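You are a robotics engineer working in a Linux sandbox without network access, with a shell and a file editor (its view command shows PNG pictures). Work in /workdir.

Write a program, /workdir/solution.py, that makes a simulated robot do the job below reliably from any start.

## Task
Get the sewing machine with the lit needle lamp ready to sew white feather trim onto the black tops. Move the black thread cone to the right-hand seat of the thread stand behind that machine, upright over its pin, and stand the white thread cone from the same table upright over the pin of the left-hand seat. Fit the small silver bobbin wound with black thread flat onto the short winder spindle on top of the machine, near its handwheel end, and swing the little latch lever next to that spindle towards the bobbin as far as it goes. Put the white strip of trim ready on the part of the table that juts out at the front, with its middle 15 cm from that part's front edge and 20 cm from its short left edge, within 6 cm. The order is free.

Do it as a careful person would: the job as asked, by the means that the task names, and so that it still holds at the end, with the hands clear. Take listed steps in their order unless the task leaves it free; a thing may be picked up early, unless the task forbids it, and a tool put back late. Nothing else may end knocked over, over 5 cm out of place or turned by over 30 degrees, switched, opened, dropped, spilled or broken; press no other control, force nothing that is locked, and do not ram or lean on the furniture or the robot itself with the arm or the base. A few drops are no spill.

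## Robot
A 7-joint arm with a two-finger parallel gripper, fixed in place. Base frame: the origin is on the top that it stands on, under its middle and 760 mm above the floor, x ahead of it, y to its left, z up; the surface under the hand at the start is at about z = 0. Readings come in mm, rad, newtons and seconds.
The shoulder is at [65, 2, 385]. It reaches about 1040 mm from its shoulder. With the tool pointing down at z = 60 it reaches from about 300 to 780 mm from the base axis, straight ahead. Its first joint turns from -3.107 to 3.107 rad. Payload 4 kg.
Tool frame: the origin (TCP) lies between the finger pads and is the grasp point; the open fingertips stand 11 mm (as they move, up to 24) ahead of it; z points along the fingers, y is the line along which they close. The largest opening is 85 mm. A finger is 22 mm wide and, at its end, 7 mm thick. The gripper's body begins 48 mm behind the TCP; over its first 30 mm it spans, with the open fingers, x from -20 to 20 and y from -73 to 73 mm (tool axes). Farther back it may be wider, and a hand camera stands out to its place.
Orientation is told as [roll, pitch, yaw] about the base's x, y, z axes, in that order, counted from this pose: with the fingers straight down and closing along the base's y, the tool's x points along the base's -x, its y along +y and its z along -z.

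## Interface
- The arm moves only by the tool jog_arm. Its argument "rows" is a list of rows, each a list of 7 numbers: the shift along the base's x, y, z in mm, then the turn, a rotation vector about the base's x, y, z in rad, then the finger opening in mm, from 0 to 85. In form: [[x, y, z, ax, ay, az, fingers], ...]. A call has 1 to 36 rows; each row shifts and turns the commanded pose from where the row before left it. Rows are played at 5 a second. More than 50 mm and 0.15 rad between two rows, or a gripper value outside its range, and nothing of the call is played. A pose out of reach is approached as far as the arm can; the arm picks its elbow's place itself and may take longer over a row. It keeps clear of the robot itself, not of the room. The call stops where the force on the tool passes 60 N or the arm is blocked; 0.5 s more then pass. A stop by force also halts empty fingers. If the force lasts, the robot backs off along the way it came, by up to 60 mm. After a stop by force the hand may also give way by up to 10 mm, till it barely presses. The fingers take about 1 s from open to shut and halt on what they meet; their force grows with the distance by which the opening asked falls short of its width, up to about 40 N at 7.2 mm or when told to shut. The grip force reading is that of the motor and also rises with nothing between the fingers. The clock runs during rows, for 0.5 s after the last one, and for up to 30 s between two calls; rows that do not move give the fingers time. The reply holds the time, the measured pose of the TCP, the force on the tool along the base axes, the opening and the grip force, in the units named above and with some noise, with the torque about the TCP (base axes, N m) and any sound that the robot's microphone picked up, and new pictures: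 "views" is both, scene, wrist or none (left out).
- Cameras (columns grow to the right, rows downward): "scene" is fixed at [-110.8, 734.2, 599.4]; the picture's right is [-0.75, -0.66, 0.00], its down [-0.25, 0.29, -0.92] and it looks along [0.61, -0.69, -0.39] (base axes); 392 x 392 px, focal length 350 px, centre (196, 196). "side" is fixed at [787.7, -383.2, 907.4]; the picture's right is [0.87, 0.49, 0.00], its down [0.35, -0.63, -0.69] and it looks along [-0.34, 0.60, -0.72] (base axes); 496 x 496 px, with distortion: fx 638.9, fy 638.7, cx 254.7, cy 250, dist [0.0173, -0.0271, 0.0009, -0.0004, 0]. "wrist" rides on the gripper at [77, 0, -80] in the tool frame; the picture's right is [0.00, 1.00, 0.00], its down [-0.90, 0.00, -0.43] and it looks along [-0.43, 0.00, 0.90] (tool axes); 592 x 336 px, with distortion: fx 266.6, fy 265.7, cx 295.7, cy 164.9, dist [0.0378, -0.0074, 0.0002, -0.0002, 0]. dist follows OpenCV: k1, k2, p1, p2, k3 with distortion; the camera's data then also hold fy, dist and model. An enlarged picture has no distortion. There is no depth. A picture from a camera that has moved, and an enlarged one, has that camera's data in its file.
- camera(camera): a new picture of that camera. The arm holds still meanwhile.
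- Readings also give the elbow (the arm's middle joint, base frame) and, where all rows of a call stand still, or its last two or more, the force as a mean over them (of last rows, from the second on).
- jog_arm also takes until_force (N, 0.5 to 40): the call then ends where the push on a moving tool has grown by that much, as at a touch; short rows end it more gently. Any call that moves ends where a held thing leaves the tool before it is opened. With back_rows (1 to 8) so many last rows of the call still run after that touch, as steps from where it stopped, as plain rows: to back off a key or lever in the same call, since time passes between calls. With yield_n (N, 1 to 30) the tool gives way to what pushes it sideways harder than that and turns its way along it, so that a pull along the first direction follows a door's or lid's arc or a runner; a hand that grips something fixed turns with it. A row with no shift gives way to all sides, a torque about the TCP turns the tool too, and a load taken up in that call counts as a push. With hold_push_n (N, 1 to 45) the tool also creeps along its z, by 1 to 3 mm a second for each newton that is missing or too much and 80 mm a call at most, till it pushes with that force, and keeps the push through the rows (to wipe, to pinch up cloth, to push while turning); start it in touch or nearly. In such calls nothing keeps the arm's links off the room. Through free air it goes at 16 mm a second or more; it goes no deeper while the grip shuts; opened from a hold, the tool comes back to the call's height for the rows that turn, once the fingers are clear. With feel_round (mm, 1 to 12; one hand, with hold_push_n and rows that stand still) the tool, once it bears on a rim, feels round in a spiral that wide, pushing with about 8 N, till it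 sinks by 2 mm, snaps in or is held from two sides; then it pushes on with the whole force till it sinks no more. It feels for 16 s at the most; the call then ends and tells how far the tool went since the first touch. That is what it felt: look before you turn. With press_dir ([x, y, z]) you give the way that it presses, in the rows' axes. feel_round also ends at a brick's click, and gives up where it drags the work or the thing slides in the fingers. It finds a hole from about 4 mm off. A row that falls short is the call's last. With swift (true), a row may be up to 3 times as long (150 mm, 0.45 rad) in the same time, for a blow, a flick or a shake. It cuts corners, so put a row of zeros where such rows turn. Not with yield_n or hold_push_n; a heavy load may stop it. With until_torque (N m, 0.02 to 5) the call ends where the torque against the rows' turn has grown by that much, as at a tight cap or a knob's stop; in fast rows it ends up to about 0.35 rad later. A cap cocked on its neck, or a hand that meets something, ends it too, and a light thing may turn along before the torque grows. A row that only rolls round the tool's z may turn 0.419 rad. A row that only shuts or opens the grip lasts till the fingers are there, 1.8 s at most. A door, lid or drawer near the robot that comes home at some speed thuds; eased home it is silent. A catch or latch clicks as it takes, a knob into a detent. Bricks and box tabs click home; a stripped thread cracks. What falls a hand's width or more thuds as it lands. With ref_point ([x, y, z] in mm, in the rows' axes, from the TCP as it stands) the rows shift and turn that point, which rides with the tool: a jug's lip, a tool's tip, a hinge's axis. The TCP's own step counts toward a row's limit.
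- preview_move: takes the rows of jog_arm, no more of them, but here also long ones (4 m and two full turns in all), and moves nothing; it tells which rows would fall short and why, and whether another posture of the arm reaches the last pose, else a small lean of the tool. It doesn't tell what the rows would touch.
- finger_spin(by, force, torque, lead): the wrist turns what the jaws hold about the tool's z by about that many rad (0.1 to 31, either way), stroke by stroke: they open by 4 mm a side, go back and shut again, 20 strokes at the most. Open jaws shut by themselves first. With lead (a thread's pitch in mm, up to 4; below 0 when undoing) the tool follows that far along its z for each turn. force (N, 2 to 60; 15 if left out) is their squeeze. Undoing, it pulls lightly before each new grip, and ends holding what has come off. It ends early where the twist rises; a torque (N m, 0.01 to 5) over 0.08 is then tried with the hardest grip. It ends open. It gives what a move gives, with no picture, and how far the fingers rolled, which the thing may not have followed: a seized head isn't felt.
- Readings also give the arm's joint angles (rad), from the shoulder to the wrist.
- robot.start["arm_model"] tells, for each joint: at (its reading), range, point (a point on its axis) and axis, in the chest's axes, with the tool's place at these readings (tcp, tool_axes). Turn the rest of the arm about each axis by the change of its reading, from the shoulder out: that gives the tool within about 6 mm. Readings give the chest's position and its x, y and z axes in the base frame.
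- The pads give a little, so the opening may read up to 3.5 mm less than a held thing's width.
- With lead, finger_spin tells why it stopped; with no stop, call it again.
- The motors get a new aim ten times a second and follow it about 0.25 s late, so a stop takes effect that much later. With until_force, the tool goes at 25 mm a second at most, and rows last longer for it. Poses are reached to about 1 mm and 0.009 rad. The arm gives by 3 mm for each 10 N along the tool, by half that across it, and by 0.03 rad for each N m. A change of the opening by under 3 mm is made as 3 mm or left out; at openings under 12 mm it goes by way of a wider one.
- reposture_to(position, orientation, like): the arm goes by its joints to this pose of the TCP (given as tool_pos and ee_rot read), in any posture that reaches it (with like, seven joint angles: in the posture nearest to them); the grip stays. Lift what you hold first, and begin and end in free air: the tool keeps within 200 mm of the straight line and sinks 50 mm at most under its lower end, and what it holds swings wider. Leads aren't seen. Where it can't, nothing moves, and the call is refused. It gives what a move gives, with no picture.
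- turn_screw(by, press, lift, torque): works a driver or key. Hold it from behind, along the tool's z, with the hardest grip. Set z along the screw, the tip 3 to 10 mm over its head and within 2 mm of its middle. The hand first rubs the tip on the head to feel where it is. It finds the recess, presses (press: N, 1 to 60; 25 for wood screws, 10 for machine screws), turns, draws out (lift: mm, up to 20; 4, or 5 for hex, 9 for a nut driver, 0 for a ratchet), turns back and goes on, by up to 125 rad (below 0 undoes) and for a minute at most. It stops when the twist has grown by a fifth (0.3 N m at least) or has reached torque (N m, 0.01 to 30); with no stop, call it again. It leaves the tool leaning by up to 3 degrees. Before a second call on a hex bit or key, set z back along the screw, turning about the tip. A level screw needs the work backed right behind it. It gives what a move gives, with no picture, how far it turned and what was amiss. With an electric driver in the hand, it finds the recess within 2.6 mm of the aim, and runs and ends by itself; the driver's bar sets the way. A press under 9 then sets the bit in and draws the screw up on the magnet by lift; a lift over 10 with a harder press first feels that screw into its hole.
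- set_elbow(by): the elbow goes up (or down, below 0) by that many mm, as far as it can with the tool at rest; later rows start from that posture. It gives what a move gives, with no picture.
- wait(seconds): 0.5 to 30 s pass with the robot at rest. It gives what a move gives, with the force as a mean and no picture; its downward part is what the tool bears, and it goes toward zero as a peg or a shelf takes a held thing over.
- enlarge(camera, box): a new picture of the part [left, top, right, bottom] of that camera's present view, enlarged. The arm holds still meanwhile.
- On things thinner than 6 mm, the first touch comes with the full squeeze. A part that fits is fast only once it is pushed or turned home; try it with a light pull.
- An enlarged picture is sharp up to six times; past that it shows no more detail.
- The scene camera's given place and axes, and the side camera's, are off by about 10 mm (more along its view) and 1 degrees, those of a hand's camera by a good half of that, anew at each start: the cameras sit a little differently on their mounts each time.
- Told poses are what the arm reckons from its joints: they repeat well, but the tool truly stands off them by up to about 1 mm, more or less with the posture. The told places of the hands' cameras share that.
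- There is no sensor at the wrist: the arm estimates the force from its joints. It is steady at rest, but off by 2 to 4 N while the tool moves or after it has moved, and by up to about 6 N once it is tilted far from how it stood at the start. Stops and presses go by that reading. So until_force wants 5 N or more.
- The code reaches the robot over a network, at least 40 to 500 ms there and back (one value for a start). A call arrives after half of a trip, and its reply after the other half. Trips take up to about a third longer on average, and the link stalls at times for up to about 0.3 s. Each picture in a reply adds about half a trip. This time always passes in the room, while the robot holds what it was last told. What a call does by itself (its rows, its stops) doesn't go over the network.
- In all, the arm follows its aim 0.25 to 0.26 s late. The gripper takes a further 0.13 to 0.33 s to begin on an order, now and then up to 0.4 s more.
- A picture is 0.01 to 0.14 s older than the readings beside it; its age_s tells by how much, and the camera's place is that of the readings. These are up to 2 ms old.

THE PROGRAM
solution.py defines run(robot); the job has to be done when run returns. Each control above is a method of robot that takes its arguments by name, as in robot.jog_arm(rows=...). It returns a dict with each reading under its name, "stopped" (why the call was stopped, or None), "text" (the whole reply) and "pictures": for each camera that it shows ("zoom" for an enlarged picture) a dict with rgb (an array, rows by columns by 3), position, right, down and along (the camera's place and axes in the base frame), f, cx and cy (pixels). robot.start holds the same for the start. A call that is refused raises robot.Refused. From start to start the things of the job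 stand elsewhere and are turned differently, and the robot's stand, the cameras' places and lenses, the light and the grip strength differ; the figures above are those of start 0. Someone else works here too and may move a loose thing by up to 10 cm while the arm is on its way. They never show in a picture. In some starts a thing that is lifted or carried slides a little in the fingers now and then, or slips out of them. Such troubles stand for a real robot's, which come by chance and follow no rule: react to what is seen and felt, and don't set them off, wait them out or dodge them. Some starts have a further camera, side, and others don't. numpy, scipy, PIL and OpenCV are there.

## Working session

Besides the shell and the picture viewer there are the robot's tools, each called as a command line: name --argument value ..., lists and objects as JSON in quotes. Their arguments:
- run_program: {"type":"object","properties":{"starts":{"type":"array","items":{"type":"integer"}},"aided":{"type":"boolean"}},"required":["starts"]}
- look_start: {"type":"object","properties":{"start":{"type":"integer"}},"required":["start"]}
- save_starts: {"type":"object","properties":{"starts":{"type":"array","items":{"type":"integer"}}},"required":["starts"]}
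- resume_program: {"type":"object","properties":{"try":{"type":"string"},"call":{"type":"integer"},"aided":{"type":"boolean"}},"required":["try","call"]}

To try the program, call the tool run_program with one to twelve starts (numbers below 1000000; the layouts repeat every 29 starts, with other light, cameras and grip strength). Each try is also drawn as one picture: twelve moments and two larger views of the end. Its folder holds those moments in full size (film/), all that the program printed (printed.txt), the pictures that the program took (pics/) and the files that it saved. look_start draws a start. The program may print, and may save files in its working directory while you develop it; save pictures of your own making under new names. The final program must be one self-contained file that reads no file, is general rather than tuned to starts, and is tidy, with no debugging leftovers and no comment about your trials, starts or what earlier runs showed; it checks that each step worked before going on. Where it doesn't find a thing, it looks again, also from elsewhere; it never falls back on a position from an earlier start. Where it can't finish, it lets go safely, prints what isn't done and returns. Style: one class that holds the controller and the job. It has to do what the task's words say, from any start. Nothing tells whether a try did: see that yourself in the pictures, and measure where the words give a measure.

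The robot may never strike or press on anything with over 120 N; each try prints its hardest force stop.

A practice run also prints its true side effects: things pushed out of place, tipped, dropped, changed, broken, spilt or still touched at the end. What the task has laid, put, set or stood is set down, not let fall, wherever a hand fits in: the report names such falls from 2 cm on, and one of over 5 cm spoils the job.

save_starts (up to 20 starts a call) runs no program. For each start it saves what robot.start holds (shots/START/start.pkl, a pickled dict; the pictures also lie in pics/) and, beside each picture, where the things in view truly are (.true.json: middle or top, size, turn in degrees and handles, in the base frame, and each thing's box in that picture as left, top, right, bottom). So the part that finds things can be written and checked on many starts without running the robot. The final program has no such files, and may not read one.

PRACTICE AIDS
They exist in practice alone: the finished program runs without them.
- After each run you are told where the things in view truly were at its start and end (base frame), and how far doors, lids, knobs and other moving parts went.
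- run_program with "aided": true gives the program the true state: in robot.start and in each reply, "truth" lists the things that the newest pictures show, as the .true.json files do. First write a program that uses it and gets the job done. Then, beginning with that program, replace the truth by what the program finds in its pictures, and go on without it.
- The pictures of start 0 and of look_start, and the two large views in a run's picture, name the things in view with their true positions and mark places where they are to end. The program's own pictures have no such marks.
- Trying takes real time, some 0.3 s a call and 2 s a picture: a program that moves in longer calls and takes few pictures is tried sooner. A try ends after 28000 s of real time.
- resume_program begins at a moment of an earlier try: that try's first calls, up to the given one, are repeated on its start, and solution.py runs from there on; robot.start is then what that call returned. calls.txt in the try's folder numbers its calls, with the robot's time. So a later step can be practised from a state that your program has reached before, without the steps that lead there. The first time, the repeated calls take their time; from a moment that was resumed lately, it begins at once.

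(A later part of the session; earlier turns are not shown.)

```bash
cd /workdir; ls; ls dev src; wc -l src/*.py; cat src/a_head.py src/b_move.py
```

```text
__pycache__
dev
pics
runs
shots
solution.py
src
start0
dev:
a.png
b.png
bak
base.py
c15.png
c16.png
c22.png
c23.png
c24.png
c25.png
d_see_old.py.txt
dbg.py
e1.py
e10.py
e11.py
e12.py
e13.py
e14.py
e15.py
e2.py
e3.py
e4.py
e5.py
e6.py
e7.py
e8.py
e9.py
ed.py
fs.py
fs2.py
fs3.py
fs4.py
fs5.py
g1.py
kin.py
lg.py
m_scene_0.png
m_scene_12.png
m_scene_24.png
m_side_0.png
m_side_12.png
m_side_24.png
m_wrist_0.png
m_wrist_12.png
m_wrist_24.png
mk.sh
mm.py
mont.py
off.py
pv.py
q.py
res.py
sol_prev.py
t1.py
t10.py
t2.pkl
t2.py
t20.py
t21.py
t22.py
t23.py
t24.py
t25.py
t26.py
t3.py
t4.py
t5.py
t6.py
t7.py
t8.py
t9.py
tb.py
tb2.py
tb3.py
te.pkl
te.py
te2.py
te3.py
tf.py
tf2.py
tr.py
ts.py
tt.py
which.txt
x1.py
x2.py
x3.py
x4.py
x5.py
x6.py

src:
a_head.py
b_move.py
c_geom.py
d_see.py
e_job.py
z_run.py
   87 src/a_head.py
  181 src/b_move.py
  122 src/c_geom.py
  215 src/d_see.py
  512 src/e_job.py
    4 src/z_run.py
 1121 total
"""Gets the sewing machine ready: two thread cones, the bobbin, its latch and the trim.

Lengths are in mm, angles in degrees unless they are named otherwise, and places
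in the robot's base frame. Everything is found with the camera on the hand.
"""
import itertools
from types import SimpleNamespace

import cv2
import numpy as np
from scipy.optimize import least_squares
from scipy.spatial.transform import Rotation

UP = np.array([0.0, 0.0, 1.0])
FLAT = np.array([1.0, 1.0, 0.0])

# The robot.
FINGERS_DOWN = np.diag([-1.0, 1.0, -1.0])
LENS_ON_TOOL = np.array([77.0, 0.0, -80.0])
LENS_AXES = np.array([[0.0, 1.0, 0.0], [-0.902, 0.0, -0.431], [-0.431, 0.0, 0.902]]).T
SHOULDER = np.array([62.0, 0.0, 385.0])
WRIST_BEHIND_TCP = 310.0
WRIST_REACH = (305.0, 715.0)
LAST_JOINT_GAP = 12.0        # the last joint cannot bring the tool's yaw this near to the arm's own
WIDE_OPEN, FINGER_WIDTH = 85.0, 22.0
ROBOT_FOOT = 135.0           # half the width of the plate that it stands on
MOUNT_SPREAD = np.array([5.0, 5.0, 9.0, 0.008, 0.008, 0.008])
HOME, HOME_YAW = np.array([390.0, 240.0, 520.0]), -45.0
HOME_JOINTS = [0.6, 0.1, 0.0, 1.4, 0.0, 1.6, 1.8]
TRAVEL_HEIGHT = 340.0
TURNING_PLACE = np.array([450.0, 260.0, 390.0])      # every yaw is in reach here

# The things of the job.
CONE_HEIGHT = 115.0
CONE_TAPER = 0.2             # mm of width for each mm of height
TUBE_RADIUS, TUBE_HEIGHT = 14.0, 111.3      # the green tube's end, and its middle's height over the cone's foot
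LYING_CONE_HEIGHT, LYING_CONE_TILT = 28.0, 97.0      # of its middle over the table, and from upright
SEAT_RADIUS, SEAT_PIN_HEIGHT = 52.0, 70.0
BOBBIN_RADIUS, BOBBIN_HEIGHT, BOBBIN_HOLE_RADIUS = 10.5, 9.0, 3.15
WINDER_RADIUS, SPINDLE_HEIGHT = 12.9, 11.0
BOBBIN_PLAY = 0.6            # how far off the spindle's axis the bobbin still slips on
LATCH_LENGTH, LATCH_WIDTH = 42.0, 6.5
TRIM_WIDTH = 30.0
MACHINE_FRONT, MACHINE_END = 60.0, 200.0      # the hand keeps so far in front of the winder, or to its right
BED_HEIGHT = 3.0             # of the machine's bed over the table

# How they are handled.
CONE_LEAN, CONE_OPENING, CONE_GRIP_HEIGHT, CONE_CLEARANCE = 30.0, 82.0, 77.0, 150.0
POLE_DETOUR = 100.0          # cones pass this far in front of the seats, clear of the stand's pole
BOBBIN_LEAN, BOBBIN_OPENING, BOBBIN_GRIP_HEIGHT = 8.0, 36.0, 4.4      # the fingertips' height over its underside
STEEP_LEAN = 27.0            # keeps the hand off the machine when the fingers work close in front of it
LOW_LEAN = 72.0              # lets the fingers pass under the machine's housing and its reverse lever
TRIM_OPENING, TRIM_PUSH = 50.0, 6.0      # mm and N
TRIM_PLACE, TRIM_TOLERANCE = (200.0, 150.0), 30.0      # from the jutting part's left edge and from its front edge
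# Views of the winder: yaw from the arm's own, lean, distance, and angle above the lens's axis.
WINDER_VIEWS = ((-69, 12, 160, 8), (-30, 26, 160, 20), (-50, 3, 280, -12), (-110, -29, 210, 21),
                (-205, -8, 290, 21), (-230, 0, 160, 21), (-250, -29, 190, -12))


def unit(vector):
    return vector / np.linalg.norm(vector, axis=-1, keepdims=True)


def heading(yaw):
    """The level unit vector (or vectors) at this yaw."""
    yaw = np.radians(yaw)
    return np.stack([np.cos(yaw), np.sin(yaw), np.zeros_like(yaw)], -1)


def yaw_of(vector):
    return float(np.degrees(np.arctan2(vector[1], vector[0])))


def wrapped(angle, period=360.0):
    return (angle + period / 2) % period - period / 2


def level_distance(a, b):
    return float(np.linalg.norm((a - b)[:2]))


def attitude(yaw, lean=0.0):
    """The tool's axes with the fingers down, leaning so that they point towards yaw."""
    return Rotation.from_euler("ZY", [yaw, -lean], degrees=True).as_matrix() @ FINGERS_DOWN


class Job:
    """Holds the controller and does the job.

    A step that goes wrong raises RuntimeError; it is then begun again with a fresh look.
    """

    def __init__(self, robot):
        self.robot = robot
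        self.held = None             # the opening with which a thing was gripped, while it is in the hand
        self.trail = []              # the poses that the held thing has come by
        self.mount = np.zeros(6)     # shift and turn of the hand camera from its told pose, in its own axes
        self.read(robot.start)
        self.opening = WIDE_OPEN     # the opening asked for
        self.yaw, self.lean = self.angles[0], -self.angles[1]      # the attitude asked for
        lens = robot.start["pictures"]["wrist"]
        self.focal, self.centre = lens["f"], np.array([lens["cx"], lens["cy"]])
        self.frame = np.array(lens["rgb"].shape[1::-1], float)
        self.corner = self.back = self.left = None    # the jutting part's front left corner, and the table's axes
        self.facing = None           # the yaw that faces the table's back
        self.winder = None           # the middle of the winder's disc
        self.latch_at_rest = None    # the yaw of the latch before it is swung
        self.latch_force = 18.0      # N; each further push is firmer
        self.seats = {}              # the middle of each seat's top
        self.seats_seen_free = set()
        self.last_seen = {}

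    # ------------------------------------------------------------------ moving

    def read(self, reply):
        """Takes in the readings of a reply, and notices a thing that has left the hand."""
        self.tcp = np.array(reply["tool_pos"], float)
        self.axes = Rotation.from_euler("xyz", reply["ee_rot"]).as_matrix() @ FINGERS_DOWN
        self.angles = np.degrees(reply["ee_rot"][::-1])
        self.joints = np.array(reply["joint angles"], float)
        joint_yaw = yaw_of(self.tcp) + np.degrees(self.joints[6]) - 180
        self.angles[0] = joint_yaw + wrapped(self.angles[0] - joint_yaw)
        self.width = max(float(reply["gripper_width"]), 0.0)
        self.stopped = reply.get("stopped")
        if self.held is not None and (self.width < 0.4 * self.held or "left the tool" in (self.stopped or "")):
            self.held = None
            raise RuntimeError("it slipped out of the fingers")

    def tip_length(self, opening=None):
        """How far the fingertips stand ahead of the TCP."""
        opening = self.width if opening is None else opening
        return 24.0 - 13.0 * (min(opening, WIDE_OPEN) / WIDE_OPEN) ** 2.6

    def tips_at(self, spot, yaw, lean):
        """The TCP's place that puts the tips of nearly shut fingers at spot."""
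        return spot - attitude(yaw, lean)[:, 2] * self.tip_length(2 * BOBBIN_RADIUS)

    @staticmethod
    def in_reach(position, yaw, lean):
        wrist = position - WRIST_BEHIND_TCP * attitude(yaw, lean)[:, 2] - SHOULDER
        return (WRIST_REACH[0] < np.linalg.norm(wrist) < WRIST_REACH[1]
                and abs(wrapped(yaw - yaw_of(wrist))) > LAST_JOINT_GAP)

    def first_in_reach(self, positions, attitudes):
        """The first of these (yaw, lean) pairs with which the hand gets to all of the positions."""
        for yaw, lean in attitudes:
            if all(self.in_reach(position, yaw, lean) for position in positions):
                return yaw, lean
        raise RuntimeError("it is out of reach")

    @staticmethod
    def over(position, height, yaw, lean):
        """The place at this height over position, drawn in towards the robot where it is out of reach."""
        wrist = position * FLAT + UP * height - WRIST_BEHIND_TCP * attitude(yaw, lean)[:, 2] - SHOULDER
        excess = np.linalg.norm(wrist[:2]) - np.sqrt(WRIST_REACH[1] ** 2 - wrist[2] ** 2)
        return position * FLAT + UP * height - unit(wrist * FLAT) * max(excess, 0)

    def jog(self, position, yaw=None, lean=None, step=45.0, **options):
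        """Goes straight to a pose, turning the way that the last joint's range allows."""
        if yaw is not None:
            self.yaw = yaw_of(position) - 180 + wrapped(yaw - yaw_of(position) + 180)
        if lean is not None:
            self.lean = lean
        while True:
            shift, turn = position - self.tcp, np.array([self.yaw, -self.lean, 0.0]) - self.angles
            count = int(max(1, np.ceil(np.linalg.norm(shift) / step), np.ceil(np.linalg.norm(turn) / 7)))
            frames = Rotation.from_euler("ZYX", np.linspace(self.angles, self.angles + turn, count + 1), degrees=True)
            rows = [[*(shift / count).tolist(), *roll.tolist(), self.opening]
                    for roll in (frames[1:] * frames[:-1].inv()).as_rotvec()[:36]]
            begun = self.tcp, self.angles
            self.read(self.robot.jog_arm(rows=rows, **options))
            stuck = np.linalg.norm(self.tcp - begun[0]) + np.linalg.norm(self.angles - begun[1]) < 10
            if count <= 36 or self.stopped or stuck:
                return

    def move(self, position, yaw=None, lean=None, step=45.0):
        """Goes straight to a pose through free air."""
        self.jog(position, yaw, lean, step)
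        if self.stopped or np.linalg.norm(self.tcp - position) > 12:
            raise RuntimeError(f"the hand did not get to {np.round(position)} ({self.stopped or 'out of reach'})")
        self.trail.append((self.tcp, self.yaw, self.lean))

    def travel(self, position, yaw, lean):
        """Goes to a pose by a way that stays above the things on the table and above the machine."""
        turn = yaw_of(position) - 180 + wrapped(yaw - yaw_of(position) + 180) - self.angles[0]
        far = level_distance(self.tcp, position) > 130 or abs(turn) > 45
        height = TRAVEL_HEIGHT if far else min(max(self.tcp[2], position[2]), TRAVEL_HEIGHT)
        if self.tcp[2] < height - 30:
            self.jog(self.over(self.tcp, height, self.yaw, self.lean))
        if abs(turn) > 100:
            self.jog(TURNING_PLACE, self.angles[0] + turn / 2, 0.0)
        if position[2] < height - 30:
            self.jog(self.over(position, height, yaw, lean), yaw, lean)
        self.move(position, yaw, lean)

    def touch(self, position, force=6.0, step=3.0):
        """Goes slowly towards a place and tells whether it met something on the way."""
        self.jog(position, step=step, until_force=force)
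        return bool(self.stopped)

    def fingers(self, opening):
        self.opening = float(opening)
        self.read(self.robot.jog_arm(rows=[[0, 0, 0, 0, 0, 0, self.opening]] * 2))

    def grasp(self, least, most):
        """Shuts the fingers on a thing whose width lies in this range."""
        self.fingers(0)
        if not least <= self.width <= most:
            raise RuntimeError(f"the fingers shut to {self.width:.1f} mm")
        self.held, self.trail = self.width, [(self.tcp, self.yaw, self.lean)]

    def release(self, opening):
        self.held = None
        self.fingers(opening)

    def take_posture(self):
        """Brings the arm into the elbow-up posture from which all of the work is reached."""
        if self.tcp[2] < TRAVEL_HEIGHT:
            self.jog(self.over(self.tcp, TRAVEL_HEIGHT, self.yaw, self.lean))
        for shift, turn in (((0, 0, 0), 0), ((0, 80, -40), -90), ((60, 60, -60), -45)):
            self.jog(HOME + shift, HOME_YAW + turn, 0.0)
            try:
                self.read(self.robot.reposture_to(position=HOME.tolist(), like=HOME_JOINTS,
                                                  orientation=[0, 0, float(np.radians(HOME_YAW))]))
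            except self.robot.Refused:
                self.read(self.robot.set_elbow(by=150))
            else:
                self.yaw = HOME_YAW
                return

    # ------------------------------------------------------------------ looking

    def look(self):
        return self.as_view(self.robot.camera(camera="wrist")["pictures"]["wrist"])

    def look_closely(self, target, half):
        """An enlarged picture that shows at least half mm to each side of target."""
        lens = SimpleNamespace(origin=self.tcp + self.axes @ LENS_ON_TOOL, axes=self.axes @ LENS_AXES,
                               focal=self.focal, centre=self.centre)
        rows = half * self.focal / np.linalg.norm(target - lens.origin)
        size = self.frame / 2 * np.clip(2 * rows / self.frame[1], 1 / 6, 0.9)
        middle = np.clip(self.project(lens, target), size, self.frame - size)
        box = [int(round(edge)) for edge in (*(middle - size), *(middle + size))]
        return self.as_view(self.robot.enlarge(camera="wrist", box=box)["pictures"]["zoom"])

    def viewpoint(self, target, yaw, lean, distance, above=5.0, aside=0.0):
        """The TCP's place from which target shows so far away, so many degrees above and beside the lens's axis."""
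        sight = unit(np.array([np.tan(np.radians(aside)), -np.tan(np.radians(above)), 1.0]))
        return target - attitude(yaw, lean) @ (LENS_ON_TOOL + LENS_AXES @ sight * distance)

    def look_from(self, position, yaw, lean):
        self.travel(position, yaw, lean)
        return self.look()

    def look_from_each(self, positions, leans):
        """Views from these places, facing the table's back, each with the first of the leans that is in reach."""
        views = []
        for position in positions:
            lean = next((lean for lean in leans if self.in_reach(position, self.facing, lean)), None)
            if lean is not None:
                views.append(self.look_from(position, self.facing, lean))
        return views

    def look_down_on(self, spot, shifts=(-60, 60)):
        """Wide views of the table round spot, from high up and from places apart along the table."""
        return self.look_from_each([spot * FLAT + self.left * shift + self.back * 20 + UP * 400 for shift in shifts],
                                   (-15, 0, 15, -30))
```

```bash
cd /workdir; cat src/e_job.py src/z_run.py
```

```text
    # ------------------------------------------------------------------ the workplace

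    def find_table(self):
        for shift, yaw in (((0, 0, 0), HOME_YAW), ((40, 90, 30), HOME_YAW), ((-60, 60, 30), HOME_YAW - 30),
                           ((60, -60, 30), HOME_YAW + 20)):
            table = self.table_in(self.look_from(HOME + shift, yaw, -20))
            if table:
                self.facing, self.corner = table
                self.back = heading(self.facing)
                self.left = np.cross(UP, self.back)
                return True
        return False

    def find_winder(self):
        """Finds the bright disc in its dark ring on top of the machine."""
        for from_left, from_front in ((290, 340), (230, 300), (350, 300)):
            views = self.look_from_each([self.on_table(from_left + shift, from_front + shift / 2, 450)
                                         for shift in (-55, 55)], (-3, 10, 20))
            if len(views) < 2:
                continue
            for score, guess in self.sweep_for_rings(views, self.on_table(from_left - 90, from_front + 20), 240, 1.2,
                                                     np.arange(150.0, 320.0, 6.0), (WINDER_RADIUS, 15), 2):
                if score > 0.45 and self.calibrate_on_winder(guess):
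                    return True
        return False

    def calibrate_on_winder(self, guess):
        """Looks at the winder from all round; that gives both its place and the camera's true place on the hand."""
        self.mount, self.winder = np.zeros(6), guess
        sightings = []
        for turn, lean, distance, above in WINDER_VIEWS:
            yaw = yaw_of(guess) + turn
            position = self.viewpoint(self.winder, yaw, lean, distance, above)
            if not self.in_reach(position, yaw, lean):
                continue
            self.move(position, yaw, lean)
            view = self.look_closely(self.winder, 32)
            centre, radius, share = self.fit_circle(view, self.winder, WINDER_RADIUS, 14, outward=-1, contrast=0.1)
            if share > 0.5:
                span = np.linalg.norm(centre - self.lens_pose(view)[0]) * WINDER_RADIUS / radius
                sightings.append((view, self.project(view, centre), span))
                miss = self.adjust_mount(sightings)
            elif not sightings:
                return False
        return len(sightings) >= 4 and miss < 2.0

    def adjust_mount(self, sightings):
        """Fits the mount and the winder's place to (view, pixel, distance) sightings; gives the worst miss."""
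        def misses(values):
            terms = [0.4 * values[:6] / MOUNT_SPREAD]
            for view, pixel, span in sightings:
                origin, along = self.ray(view, pixel, values[:6])
                offset = values[6:] - origin
                terms += [offset - along * (offset @ along), [0.1 * (offset @ along - span)]]
            return np.concatenate(terms)

        fit = least_squares(misses, np.append(self.mount, self.winder), x_scale="jac", loss="soft_l1", f_scale=0.6)
        self.mount, self.winder = fit.x[:6], fit.x[6:]
        return np.linalg.norm(fit.fun[6:].reshape(-1, 4), axis=1).max()

    def look_at_stand(self, shifts=(-110, -210)):
        """Wide views of what stands behind the machine's handwheel end."""
        return self.look_from_each([self.winder + self.left * shift + self.back * 80 + UP * 260 for shift in shifts],
                                   (32, 40))

    def seat_in(self, views, guess):
        """The middle of an empty seat's top near guess, or None."""
        fits = [(view, self.fit_circle(view, guess, SEAT_RADIUS, 12, contrast=0.02)) for view in views]
        sightings = [(view, self.project(view, centre)) for view, (centre, _, share) in fits if share > 0.65]
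        if len(sightings) < 2:
            return None
        seat, miss = self.triangulate(sightings)
        return seat if miss < 3 and np.linalg.norm(seat - guess) < 25 else None

    def find_seats(self):
        """Finds the thread stand's two seats: raised discs side by side, empty or with a cone on them."""
        for shifts in ((-110, -210), (-50, -150), (-170, -270)):
            views = self.look_at_stand(shifts)
            rings = self.sweep_for_rings(views, self.winder + self.back * 220 + self.left * np.mean(shifts), 260, 2.5,
                                         np.arange(150.0, 380.0, 6.0), (SEAT_RADIUS,), 2)
            cones = [cone for cone in self.cones_in(views) if cone.tube[2] > 2 * TUBE_HEIGHT]
            self.last_seen.update({cone.colour: cone.tube for cone in cones})
            seats = [cone.tube - UP * TUBE_HEIGHT for cone in cones] + [ring for score, ring in rings if score > 0.55]
            for pair in itertools.combinations(seats, 2):
                apart = np.abs(np.array([UP, self.back, self.left]) @ (pair[0] - pair[1]))
                if apart[0] < 20 and apart[1] < 70 and 2 * SEAT_RADIUS < apart[2] < 260:
                    self.seats = dict(zip(("right", "left"), sorted(pair, key=lambda seat: seat @ self.left)))
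                    return True
        return False

    def table_spots(self, first=None):
        """Places to search on the table, beginning with the one given."""
        spots = [self.on_table(*spot) for spot in ((280, 140), (470, 200), (110, 150), (-20, 250))]
        return [first * FLAT] + spots if first is not None and self.is_open(first, 60) else spots

    # ------------------------------------------------------------------ the cones

    def look_at_cone(self, tube, colour):
        """Looks at a cone from the front with the hand held as it is for gripping it; gives its tube, or None."""
        self.opening = CONE_OPENING
        views = [self.look_from(self.viewpoint(tube, self.facing, CONE_LEAN, 200, 0, aside), self.facing, CONE_LEAN)
                 for aside in (-11, 11)]
        return min(self.upright_cones_in(views, colour), key=lambda other: np.linalg.norm(other - tube), default=None)

    def find_cone(self, colour):
        """The tube of the upright cone of this colour, as seen from close by. A cone that has fallen is stood up."""
        def guesses():
            if colour in self.last_seen:
                yield self.last_seen[colour]
            for spot in self.table_spots(self.last_seen.get(colour)):
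                views = self.look_down_on(spot)
                yield from (tube for tube in self.upright_cones_in(views, colour) if self.is_open(tube, 60))
                lying = self.find_lying_cone(views)
                if lying:
                    self.last_seen[colour] = self.free_place(views) + UP * TUBE_HEIGHT
                    self.stand_up(*lying, self.last_seen[colour] * FLAT)
                    yield self.last_seen[colour]
            yield from (tube for tube in self.upright_cones_in(self.look_at_stand(), colour)
                        if tube[2] > 2 * TUBE_HEIGHT)

        for guess in guesses():
            tube = self.look_at_cone(guess, colour)
            if tube is not None:
                self.last_seen[colour] = tube
                return tube
        raise RuntimeError("it is not to be seen")

    def find_lying_cone(self, views):
        """Looks straight down on the tube ends that these views show; gives a lying cone's middle and yaw, or None."""
        lying = None
        for _, spot in [end for view in views for end in self.tube_ends_in(view)][:3]:
            for _ in range(2):
                for view in self.look_down_on(lying[0] if lying else spot, shifts=(0,)):
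                    lying = self.lying_cone_in(view) or lying
            if lying:
                break
        return lying

    def free_place(self, views):
        """A place in front of the machine that these views show free."""
        spots = [spot for view in views for spot in self.dark_spots_in(view, BOBBIN_HEIGHT)]
        return max((self.on_table(from_left, 150) for from_left in (300, 250, 360)),
                   key=lambda place: min([70] + [level_distance(place, spot) for spot in spots]))

    def stand_up(self, middle, yaw, place):
        """Grips a lying cone across its body, tips it upright in the air and sets it on its foot at place."""
        grip = middle - heading(yaw) * (CONE_GRIP_HEIGHT - CONE_HEIGHT / 2)
        yaw, lean = self.first_in_reach([grip, grip + UP * 70], [(yaw + turn, lean) for turn in (0, 13, -13, 26, -26)
                                                                 for lean in (22, 14, 7, 0)])
        self.opening = WIDE_OPEN
        self.travel(grip + UP * 70, yaw, lean)
        if self.touch(grip, force=10, step=5):
            raise RuntimeError("the fingers met something on the way down")
        self.grasp(42, 68)
        self.move(grip + UP * 70, step=25)
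        self.move(place + UP * CONE_CLEARANCE, lean=0, step=25)
        self.move(place + UP * CONE_CLEARANCE, self.facing - 180)
        self.move(place + UP * CONE_CLEARANCE, lean=max(lean - LYING_CONE_TILT, -86))
        if not self.touch(place + UP * CONE_HEIGHT / 2, step=4):
            raise RuntimeError("its foot did not come down on the table")
        self.release(WIDE_OPEN)
        self.jog(self.tcp - self.axes[:, 2] * 60, step=15)
        self.move(self.tcp + UP * 120)
        self.move(place + UP * TRAVEL_HEIGHT, lean=0)

    def is_seated(self, tube, side):
        offset = tube - UP * TUBE_HEIGHT - self.seats[side]
        return np.linalg.norm(offset[:2]) < 14 and abs(offset[2]) < 8

    def measure_seat(self, side):
        """Looks at an empty seat with the hand held as it is for setting a cone down."""
        seat = self.seats[side]
        views = [self.look_from(seat + UP * 180 - self.back * 80 + self.left * shift, self.facing, 20)
                 for shift in (-45, 45)]
        if any(self.is_seated(cone.tube, side) for cone in self.cones_in(views)):
            raise RuntimeError(f"the {side} seat is not free")
        seat = self.seat_in(views, seat)
        if seat is not None:
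            self.seats[side] = seat
        self.seats_seen_free.add(side)

    def pick_cone(self, tube):
        """Grips an upright cone; gives the place of its foot."""
        foot = tube - UP * TUBE_HEIGHT
        self.move(foot + UP * CONE_CLEARANCE, self.facing, CONE_LEAN)
        view = self.look()
        if not any(level_distance(self.on_level(view, seen.pixel, tube[2]), tube) < 7 for seen in self.tubes_in(view)):
            raise RuntimeError("the cone is no longer where it was")
        if self.touch(foot + UP * CONE_GRIP_HEIGHT, force=8, step=5):
            raise RuntimeError("the fingers met something on the way down")
        self.grasp(45, 64)
        return foot

    def hang(self):
        """How far the held cone's foot is below the TCP: as it slides, the fingers close in on its taper."""
        return CONE_GRIP_HEIGHT + max(self.held - self.width, 0) / CONE_TAPER

    def seat_cone(self, colour, side):
        if colour in self.last_seen and self.is_seated(self.last_seen[colour], side):
            self.seats_seen_free.add(side)
        if side not in self.seats_seen_free:
            self.measure_seat(side)
        tube = self.find_cone(colour)
        if self.is_seated(tube, side):
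            return True
        foot, seat = self.pick_cone(tube), self.seats[side]
        clear = SEAT_PIN_HEIGHT + 25
        self.move(foot * FLAT + UP * (seat[2] + clear + CONE_GRIP_HEIGHT), step=30)
        if foot[2] > CONE_HEIGHT:
            self.move(self.tcp - self.back * POLE_DETOUR)
        for spot in (seat - self.back * POLE_DETOUR, seat):
            self.move(spot + UP * (clear + self.hang()))
        for miss in (0, -9 * self.back, 9 * self.back, 9 * self.left, -9 * self.left):
            self.move(seat + miss + UP * (SEAT_PIN_HEIGHT + 12 + self.hang()))
            if self.touch(seat + miss + UP * (self.hang() - 15), step=4) and self.tcp[2] - self.hang() < seat[2] + 9:
                break
            self.move(self.tcp * FLAT + UP * (seat[2] + clear + self.hang()))
        else:
            self.move(self.tcp - self.back * POLE_DETOUR)
            raise RuntimeError("it does not go over the pin")
        self.release(CONE_OPENING - 4)
        self.last_seen[colour] = seat + UP * TUBE_HEIGHT
        self.move(self.tcp * FLAT + UP * (seat[2] + CONE_CLEARANCE), step=25)
        tube = self.look_at_cone(self.last_seen[colour], colour)
        return tube is not None and self.is_seated(tube, side)

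    # ------------------------------------------------------------------ the bobbin and its latch

    def look_for_bobbin(self, guess):
        """What an enlarged picture shows at guess: a flat bobbin, a bobbin on its edge, both or neither."""
        view = self.look_closely(guess, 30)
        return self.bobbin_in(view, guess, 12), self.bobbin_edge_in(view, guess)

    def find_bobbin(self):
        """The bobbin as seen from straight above: its place, and the way of its axle if it stands on its edge."""
        self.opening = WIDE_OPEN
        for spot in self.table_spots(self.last_seen.get("bobbin")):
            guesses = [guess for view in self.look_down_on(spot, shifts=(0,))
                       for guess in self.dark_spots_in(view, BOBBIN_HEIGHT)[:5] if any(self.look_for_bobbin(guess))]
            for guess in guesses:
                self.look_down_on(guess, shifts=(0,))
                flat, on_edge = self.look_for_bobbin(guess)
                if flat or on_edge:
                    self.last_seen["bobbin"] = guess
                    return on_edge or (flat.top, None)
        return self.find_bobbin_under_machine(), None

    def find_bobbin_under_machine(self):
        """Looks from the front at the part of the machine's bed that its housing hides from above."""
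        front = self.winder * FLAT - self.back * (MACHINE_FRONT + 20) + UP * (BED_HEIGHT + BOBBIN_HEIGHT)
        for spot in (front - self.left * beside for beside in (110, 45, -20)):
            self.travel(self.viewpoint(spot, self.facing, 15, 300), self.facing, 15)
            bobbin = self.bobbin_in(self.look_closely(spot, 45), spot, 35)
            bobbin = bobbin and self.bobbin_in(self.look_closely(bobbin.top, 30), bobbin.top, 5)
            if bobbin:
                return bobbin.top
        raise RuntimeError("it is not to be seen")

    def find_flat_bobbin(self):
        """The middle of the bobbin's top face, once it lies flat where the hand can stand upright over it."""
        for _ in range(3):
            spot, axle = self.find_bobbin()
            if axle is not None:
                yaw = self.facing + wrapped(yaw_of(axle) - self.facing, 180)
                self.lay_bobbin_out(spot * FLAT, itertools.product((yaw, yaw - 180), (STEEP_LEAN, 12)), tilt=50)
            elif not self.is_open(spot, -40):
                self.lay_bobbin_out(spot - UP * BOBBIN_HEIGHT, [(self.facing - 180, -LOW_LEAN)])
            elif not self.is_open(spot, -65):
                self.lay_bobbin_out(spot * FLAT, [(self.facing, STEEP_LEAN)])
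            else:
                return spot
        raise RuntimeError("it does not lie flat on the open table")

    def grip_bobbin(self, underside):
        """Lowers the fingers to both sides of the bobbin and grips it by its rim."""
        height = BOBBIN_GRIP_HEIGHT + (abs(self.lean) - BOBBIN_LEAN) / 9
        low = self.tips_at(underside + UP * height, self.yaw, self.lean)
        for _ in range(2):
            if self.touch(low, force=8, step=4) and self.tcp[2] > low[2] + 3:
                raise RuntimeError("the fingers met something on the way down")
        self.grasp(17, 24)

    def pick_bobbin(self, top, yaw):
        """Picks the flat bobbin up after two closer looks; gives the middle of its underside in the tool's axes."""
        self.opening = BOBBIN_OPENING
        for clearance in (50, 9):
            self.travel(self.tips_at(top + UP * clearance, yaw, BOBBIN_LEAN), yaw, BOBBIN_LEAN)
            bobbin = self.bobbin_in(self.look_closely(top, 24), top, 12)
            if not bobbin:
                raise RuntimeError("it is no longer where it was")
            self.last_seen["bobbin"] = top = bobbin.top
        self.move(self.tips_at(top + UP * 7, yaw, BOBBIN_LEAN))
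        self.grip_bobbin(top - UP * BOBBIN_HEIGHT)
        grip = self.axes.T @ (top - UP * BOBBIN_HEIGHT - self.tcp)
        self.move(self.tcp + UP * 25, step=10)
        return self.bobbin_in_hand(grip)

    def pick_bobbin_off_table(self):
        grip = self.pick_bobbin(self.find_flat_bobbin(), self.facing)
        self.move(self.on_table(290, 200, self.tcp[2]), step=25)
        return grip

    def pick_bobbin_off_machine(self):
        """Picks up a bobbin that has dropped flat on the machine's top, if there is one, keeping clear of the latch."""
        self.opening = WIDE_OPEN
        views = []
        for aside in (6, 30):
            self.travel(self.viewpoint(self.winder, self.facing, 16, 200, 15, aside), self.facing, 16)
            views.append(self.look_closely(self.winder, 70))
        rings = self.sweep_for_rings(views, self.winder, 100, 0.5, self.winder[2] + np.arange(-15.0, 12.0),
                                     (BOBBIN_HOLE_RADIUS, BOBBIN_RADIUS), 2)
        top = next((ring for score, ring in rings if score > 0.5 and level_distance(ring, self.winder) > 10), None)
        if top is None:
            return None
        end, way = self.find_latch()
        obstacles = [self.winder, *(end - way * along for along in np.linspace(0, LATCH_LENGTH, 7))]

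        def clearance(yaw):
            return min(level_distance(top + heading(yaw + side) * BOBBIN_OPENING / 2, obstacle)
                       for side in (-90, 90) for obstacle in obstacles)

        yaws = sorted(self.facing + np.arange(-120.0, 50.0, 15.0), key=clearance, reverse=True)
        yaw, _ = self.first_in_reach([top + UP * 70], [(yaw, BOBBIN_LEAN) for yaw in yaws])
        return self.pick_bobbin(top, yaw)

    def lay_bobbin_out(self, underside, attitudes, tilt=0):
        """Takes the bobbin with one of these (yaw, lean) pairs, tilts it and lays it down on the open table."""
        place = self.on_table(290, 140)
        yaw, lean = self.first_in_reach([underside, underside + UP * 150], attitudes)
        ahead = attitude(yaw, lean)[:, 2]
        self.opening = BOBBIN_OPENING
        self.travel(underside - ahead * 130 + UP * 12, yaw, lean)
        self.grip_bobbin(underside + unit(ahead * FLAT) * (3 + abs(lean) / 15))
        self.last_seen["bobbin"] = place
        self.move(self.tcp - ahead * 40, step=10)
        self.move(self.tips_at(place + UP * 22, yaw, lean), step=20)
        if tilt:
            self.move(self.tips_at(place + UP * 22, self.facing, lean - tilt), self.facing, lean - tilt)
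        self.touch(self.tcp - UP * 22, step=2)
        self.release(BOBBIN_OPENING)
        self.move(self.tcp + UP * 40)

    def bobbin_in_hand(self, grip):
        """Looks at the held bobbin; gives the middle of its underside in the tool's axes."""
        guess = self.tcp + self.axes @ grip + UP * BOBBIN_HEIGHT
        bobbin = self.bobbin_in(self.look_closely(guess, 16), guess, 7)
        return self.axes.T @ (bobbin.by_size - UP * BOBBIN_HEIGHT - self.tcp) if bobbin else grip

    def bobbin_is_fitted(self):
        """Whether a bobbin's flange shows flat round the spindle and at the right height, with its thread below it."""
        yaw, lean = self.facing, BOBBIN_LEAN + 4
        top = self.winder + UP * BOBBIN_HEIGHT
        self.travel(self.viewpoint(top, yaw, lean, 160), yaw, lean)
        view = self.look_closely(top, 24)
        centre, radius, share = self.fit_circle(view, top, BOBBIN_RADIUS, 3, contrast=0.01)
        band = centre - heading(yaw + np.arange(-40.0, 41.0, 5.0)) * radius - UP * np.arange(3.0, 7.0)[:, None, None]
        return (share > 0.7 and level_distance(centre, top) < 2.5 and abs(radius - BOBBIN_RADIUS) < 0.5
                and np.median(self.sample(view, band)[0]) < 0.33 * np.median(view.grey))

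    def feel_for_spindle(self, home):
        """Lowers the held bobbin onto the spindle, on which the TCP should get down to home.

        Each place where it lands on the spindle's tip is ruled out, and the likeliest place left is tried next.
        The height of the first landing tells how far off home is along the camera's line of sight.
        """
        sight = self.axes @ (UP * self.tip_length() - LENS_ON_TOOL)
        places = self.grid(home, 6, 0.2)
        untried = np.ones(places.shape[:2])
        for count in range(25):
            odds = untried * (4 + ((places - home) @ self.back) ** 2 + ((places - home) @ self.left / 0.6) ** 2) ** -3
            aim = places[np.unravel_index(cv2.GaussianBlur(odds, (0, 0), 2.5).argmax(), odds.shape)]
            self.jog(aim + UP * (SPINDLE_HEIGHT + 5))
            self.touch(aim - UP * 6, step=1.5)
            if self.tcp[2] < home[2] + SPINDLE_HEIGHT / 2:
                return
            if count == 0:
                home = home + sight / sight[2] * np.clip(self.tcp[2] - SPINDLE_HEIGHT - home[2], -2.5, 2.5)
            untried[np.linalg.norm((places - self.tcp) * FLAT, axis=2) < BOBBIN_PLAY] *= 0.1
            self.jog(self.tcp + UP * 8)
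        raise RuntimeError("it does not go onto the spindle")

    def fit_bobbin(self):
        grip = None
        if "bobbin" in self.last_seen and self.last_seen["bobbin"][2] > self.winder[2] / 2:
            if self.bobbin_is_fitted():
                return True
            grip = self.pick_bobbin_off_machine()
        if grip is None:
            grip = self.pick_bobbin_off_table()
        self.move(self.tcp * FLAT + UP * (self.winder[2] + 70), self.facing, step=25)
        self.last_seen["bobbin"] = self.winder
        self.move(self.winder + UP * (SPINDLE_HEIGHT + 20) - self.axes @ grip, step=25)
        self.feel_for_spindle(self.winder - self.axes @ self.bobbin_in_hand(grip))
        self.release(2 * BOBBIN_RADIUS + 7)
        self.move(self.tcp + UP * 50)
        return self.bobbin_is_fitted()

    def find_latch(self):
        self.opening = WIDE_OPEN
        for turn, lean in ((-200, -11), (-135, -14), (-250, -14)):
            yaw = yaw_of(self.winder) + turn
            position = self.viewpoint(self.winder, yaw, lean, 200, 25.5 + lean)
            if self.in_reach(position, yaw, lean):
                self.travel(position, yaw, lean)
                latch = self.latch_in(self.look_closely(self.winder, 55))
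                if latch:
                    return latch
        raise RuntimeError("it is not to be seen")

    def swing_latch(self):
        end, way = self.find_latch()
        if self.latch_at_rest is None:
            self.latch_at_rest = yaw_of(way)
        push = np.cross(UP, way) * np.sign(np.cross(UP, way) @ (self.winder - end))
        yaw, lean = yaw_of(push) + 3, BOBBIN_LEAN
        start = (end - way * 7 - push * 22) * FLAT + UP * (self.winder[2] + 28)
        self.fingers(0)
        self.travel(start + UP * 45, yaw, lean)
        if self.touch(start, force=8):
            raise RuntimeError("the fingers met something beside the latch")
        stopped = self.touch(start + push * 40 - way * 5, force=self.latch_force, step=1.5)
        self.latch_force = min(self.latch_force + 8, 40)
        self.jog(start)
        self.move(start + UP * 50)
        return stopped and abs(wrapped(yaw_of(self.find_latch()[1]) - self.latch_at_rest)) > 16

    # ------------------------------------------------------------------ the trim

    def find_trim(self):
        self.opening = WIDE_OPEN
        for spot in self.table_spots(self.last_seen.get("trim", self.on_table(400, 150))):
            strips = [strip for strip in map(self.trim_in, self.look_down_on(spot, shifts=(-40, 40))) if strip]
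            if strips:
                strip = max(strips, key=lambda strip: strip.length)
                self.last_seen["trim"] = strip.middle
                return strip
        raise RuntimeError("it is not to be seen")

    def press_on_trim(self, strip):
        """Sets both fingertips lightly on the strip, apart along it; gives the strip as last seen."""
        square = self.facing - 45 + wrapped(strip.yaw + 90 - self.facing + 45, 180)
        yaw, lean = self.first_in_reach([strip.spot + UP * 40], [(square + turn, lean) for turn in (0, 180, 25, -25)
                                                                 for lean in (10, 16, 22, 28, 34)])
        higher, lower = (self.look_from(strip.spot + UP * height, yaw, lean) for height in (170, 110))
        seen = self.trim_in(lower) or self.trim_in(higher)
        if not seen or level_distance(seen.spot, strip.spot) > 40:
            raise RuntimeError("it is no longer where it was")
        self.fingers(TRIM_OPENING)
        low = seen.spot - self.axes @ [FINGER_WIDTH / 2, 0, self.tip_length()]
        self.move(low + UP * 15)
        if not self.touch(low - UP * 8, step=2):
            raise RuntimeError("the fingers did not come down on it")
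        return seen

    def lay_trim(self):
        """Slides the trim over the table to its place, and turns it to lie along the front edge."""
        goal, halfway = self.on_table(*TRIM_PLACE), self.on_table(TRIM_PLACE[0] + 100, TRIM_PLACE[1])
        strip = self.find_trim()
        if level_distance(strip.middle, goal) < TRIM_TOLERANCE:
            return True
        strip = self.press_on_trim(strip)
        grip = self.axes.T @ (strip.middle - self.tcp)
        stages = [(goal, self.facing)]
        if (halfway - strip.middle) @ self.left > 100:
            stages[:0] = [(strip.middle + self.left * 60 - self.back * 20, self.yaw), (halfway, self.yaw)]
        for spot, yaw in stages:
            self.jog((spot - attitude(yaw, self.lean) @ grip) * FLAT + self.tcp * UP, yaw, step=12,
                     hold_push_n=TRIM_PUSH, press_dir=[0, 0, -1])
        self.last_seen["trim"] = goal
        self.move(self.tcp + UP * 60)
        return level_distance(self.find_trim().middle, goal) < TRIM_TOLERANCE

    # ------------------------------------------------------------------ the whole job

    def clear_hand(self):
        """Takes what the hand still holds back the way it came and sets it down; opens the hand and lifts it away."""
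        if self.held is not None:
            self.held = None
            for pose in self.trail[:0:-1]:
                self.jog(*pose, step=25)
            self.touch(self.trail[0][0] - UP * 15)
        self.yaw, self.lean = self.angles[0], -self.angles[1]
        self.fingers(min(self.width + 12, WIDE_OPEN))
        self.jog(self.tcp + UP * 80, step=25)
        self.fingers(WIDE_OPEN)

    def attempt(self, name, step, tries=5):
        """Runs a step until it reports success; each new try begins with an empty hand and a fresh look."""
        for _ in range(tries):
            try:
                if abs(self.joints[2]) > 0.9 or abs(self.joints[4]) > 1.6:
                    self.take_posture()
                if step():
                    return True
                print(f"{name}: not yet as it should be")
            except (RuntimeError, ValueError, self.robot.Refused) as trouble:
                print(f"{name}: {trouble}")
                self.clear_hand()
        return False

    def run(self):
        self.take_posture()
        for name, step in (("the table", self.find_table), ("the winder", self.find_winder),
                           ("the table's corner", self.find_table), ("the thread stand", self.find_seats)):
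            if not self.attempt(f"finding {name}", step, 2):
                print(f"Nothing is done: {name} was not found.")
                return
        steps = (("the black cone", lambda: self.seat_cone("black", "right")),
                 ("the white cone", lambda: self.seat_cone("white", "left")),
                 ("the bobbin", self.fit_bobbin), ("the latch", self.swing_latch), ("the trim", self.lay_trim))
        undone = [name for name, step in steps if not self.attempt(name, step)]
        print("Not done: " + ", ".join(undone) + "." if undone else "The machine is ready.")


def run(robot):
    Job(robot).run()
```

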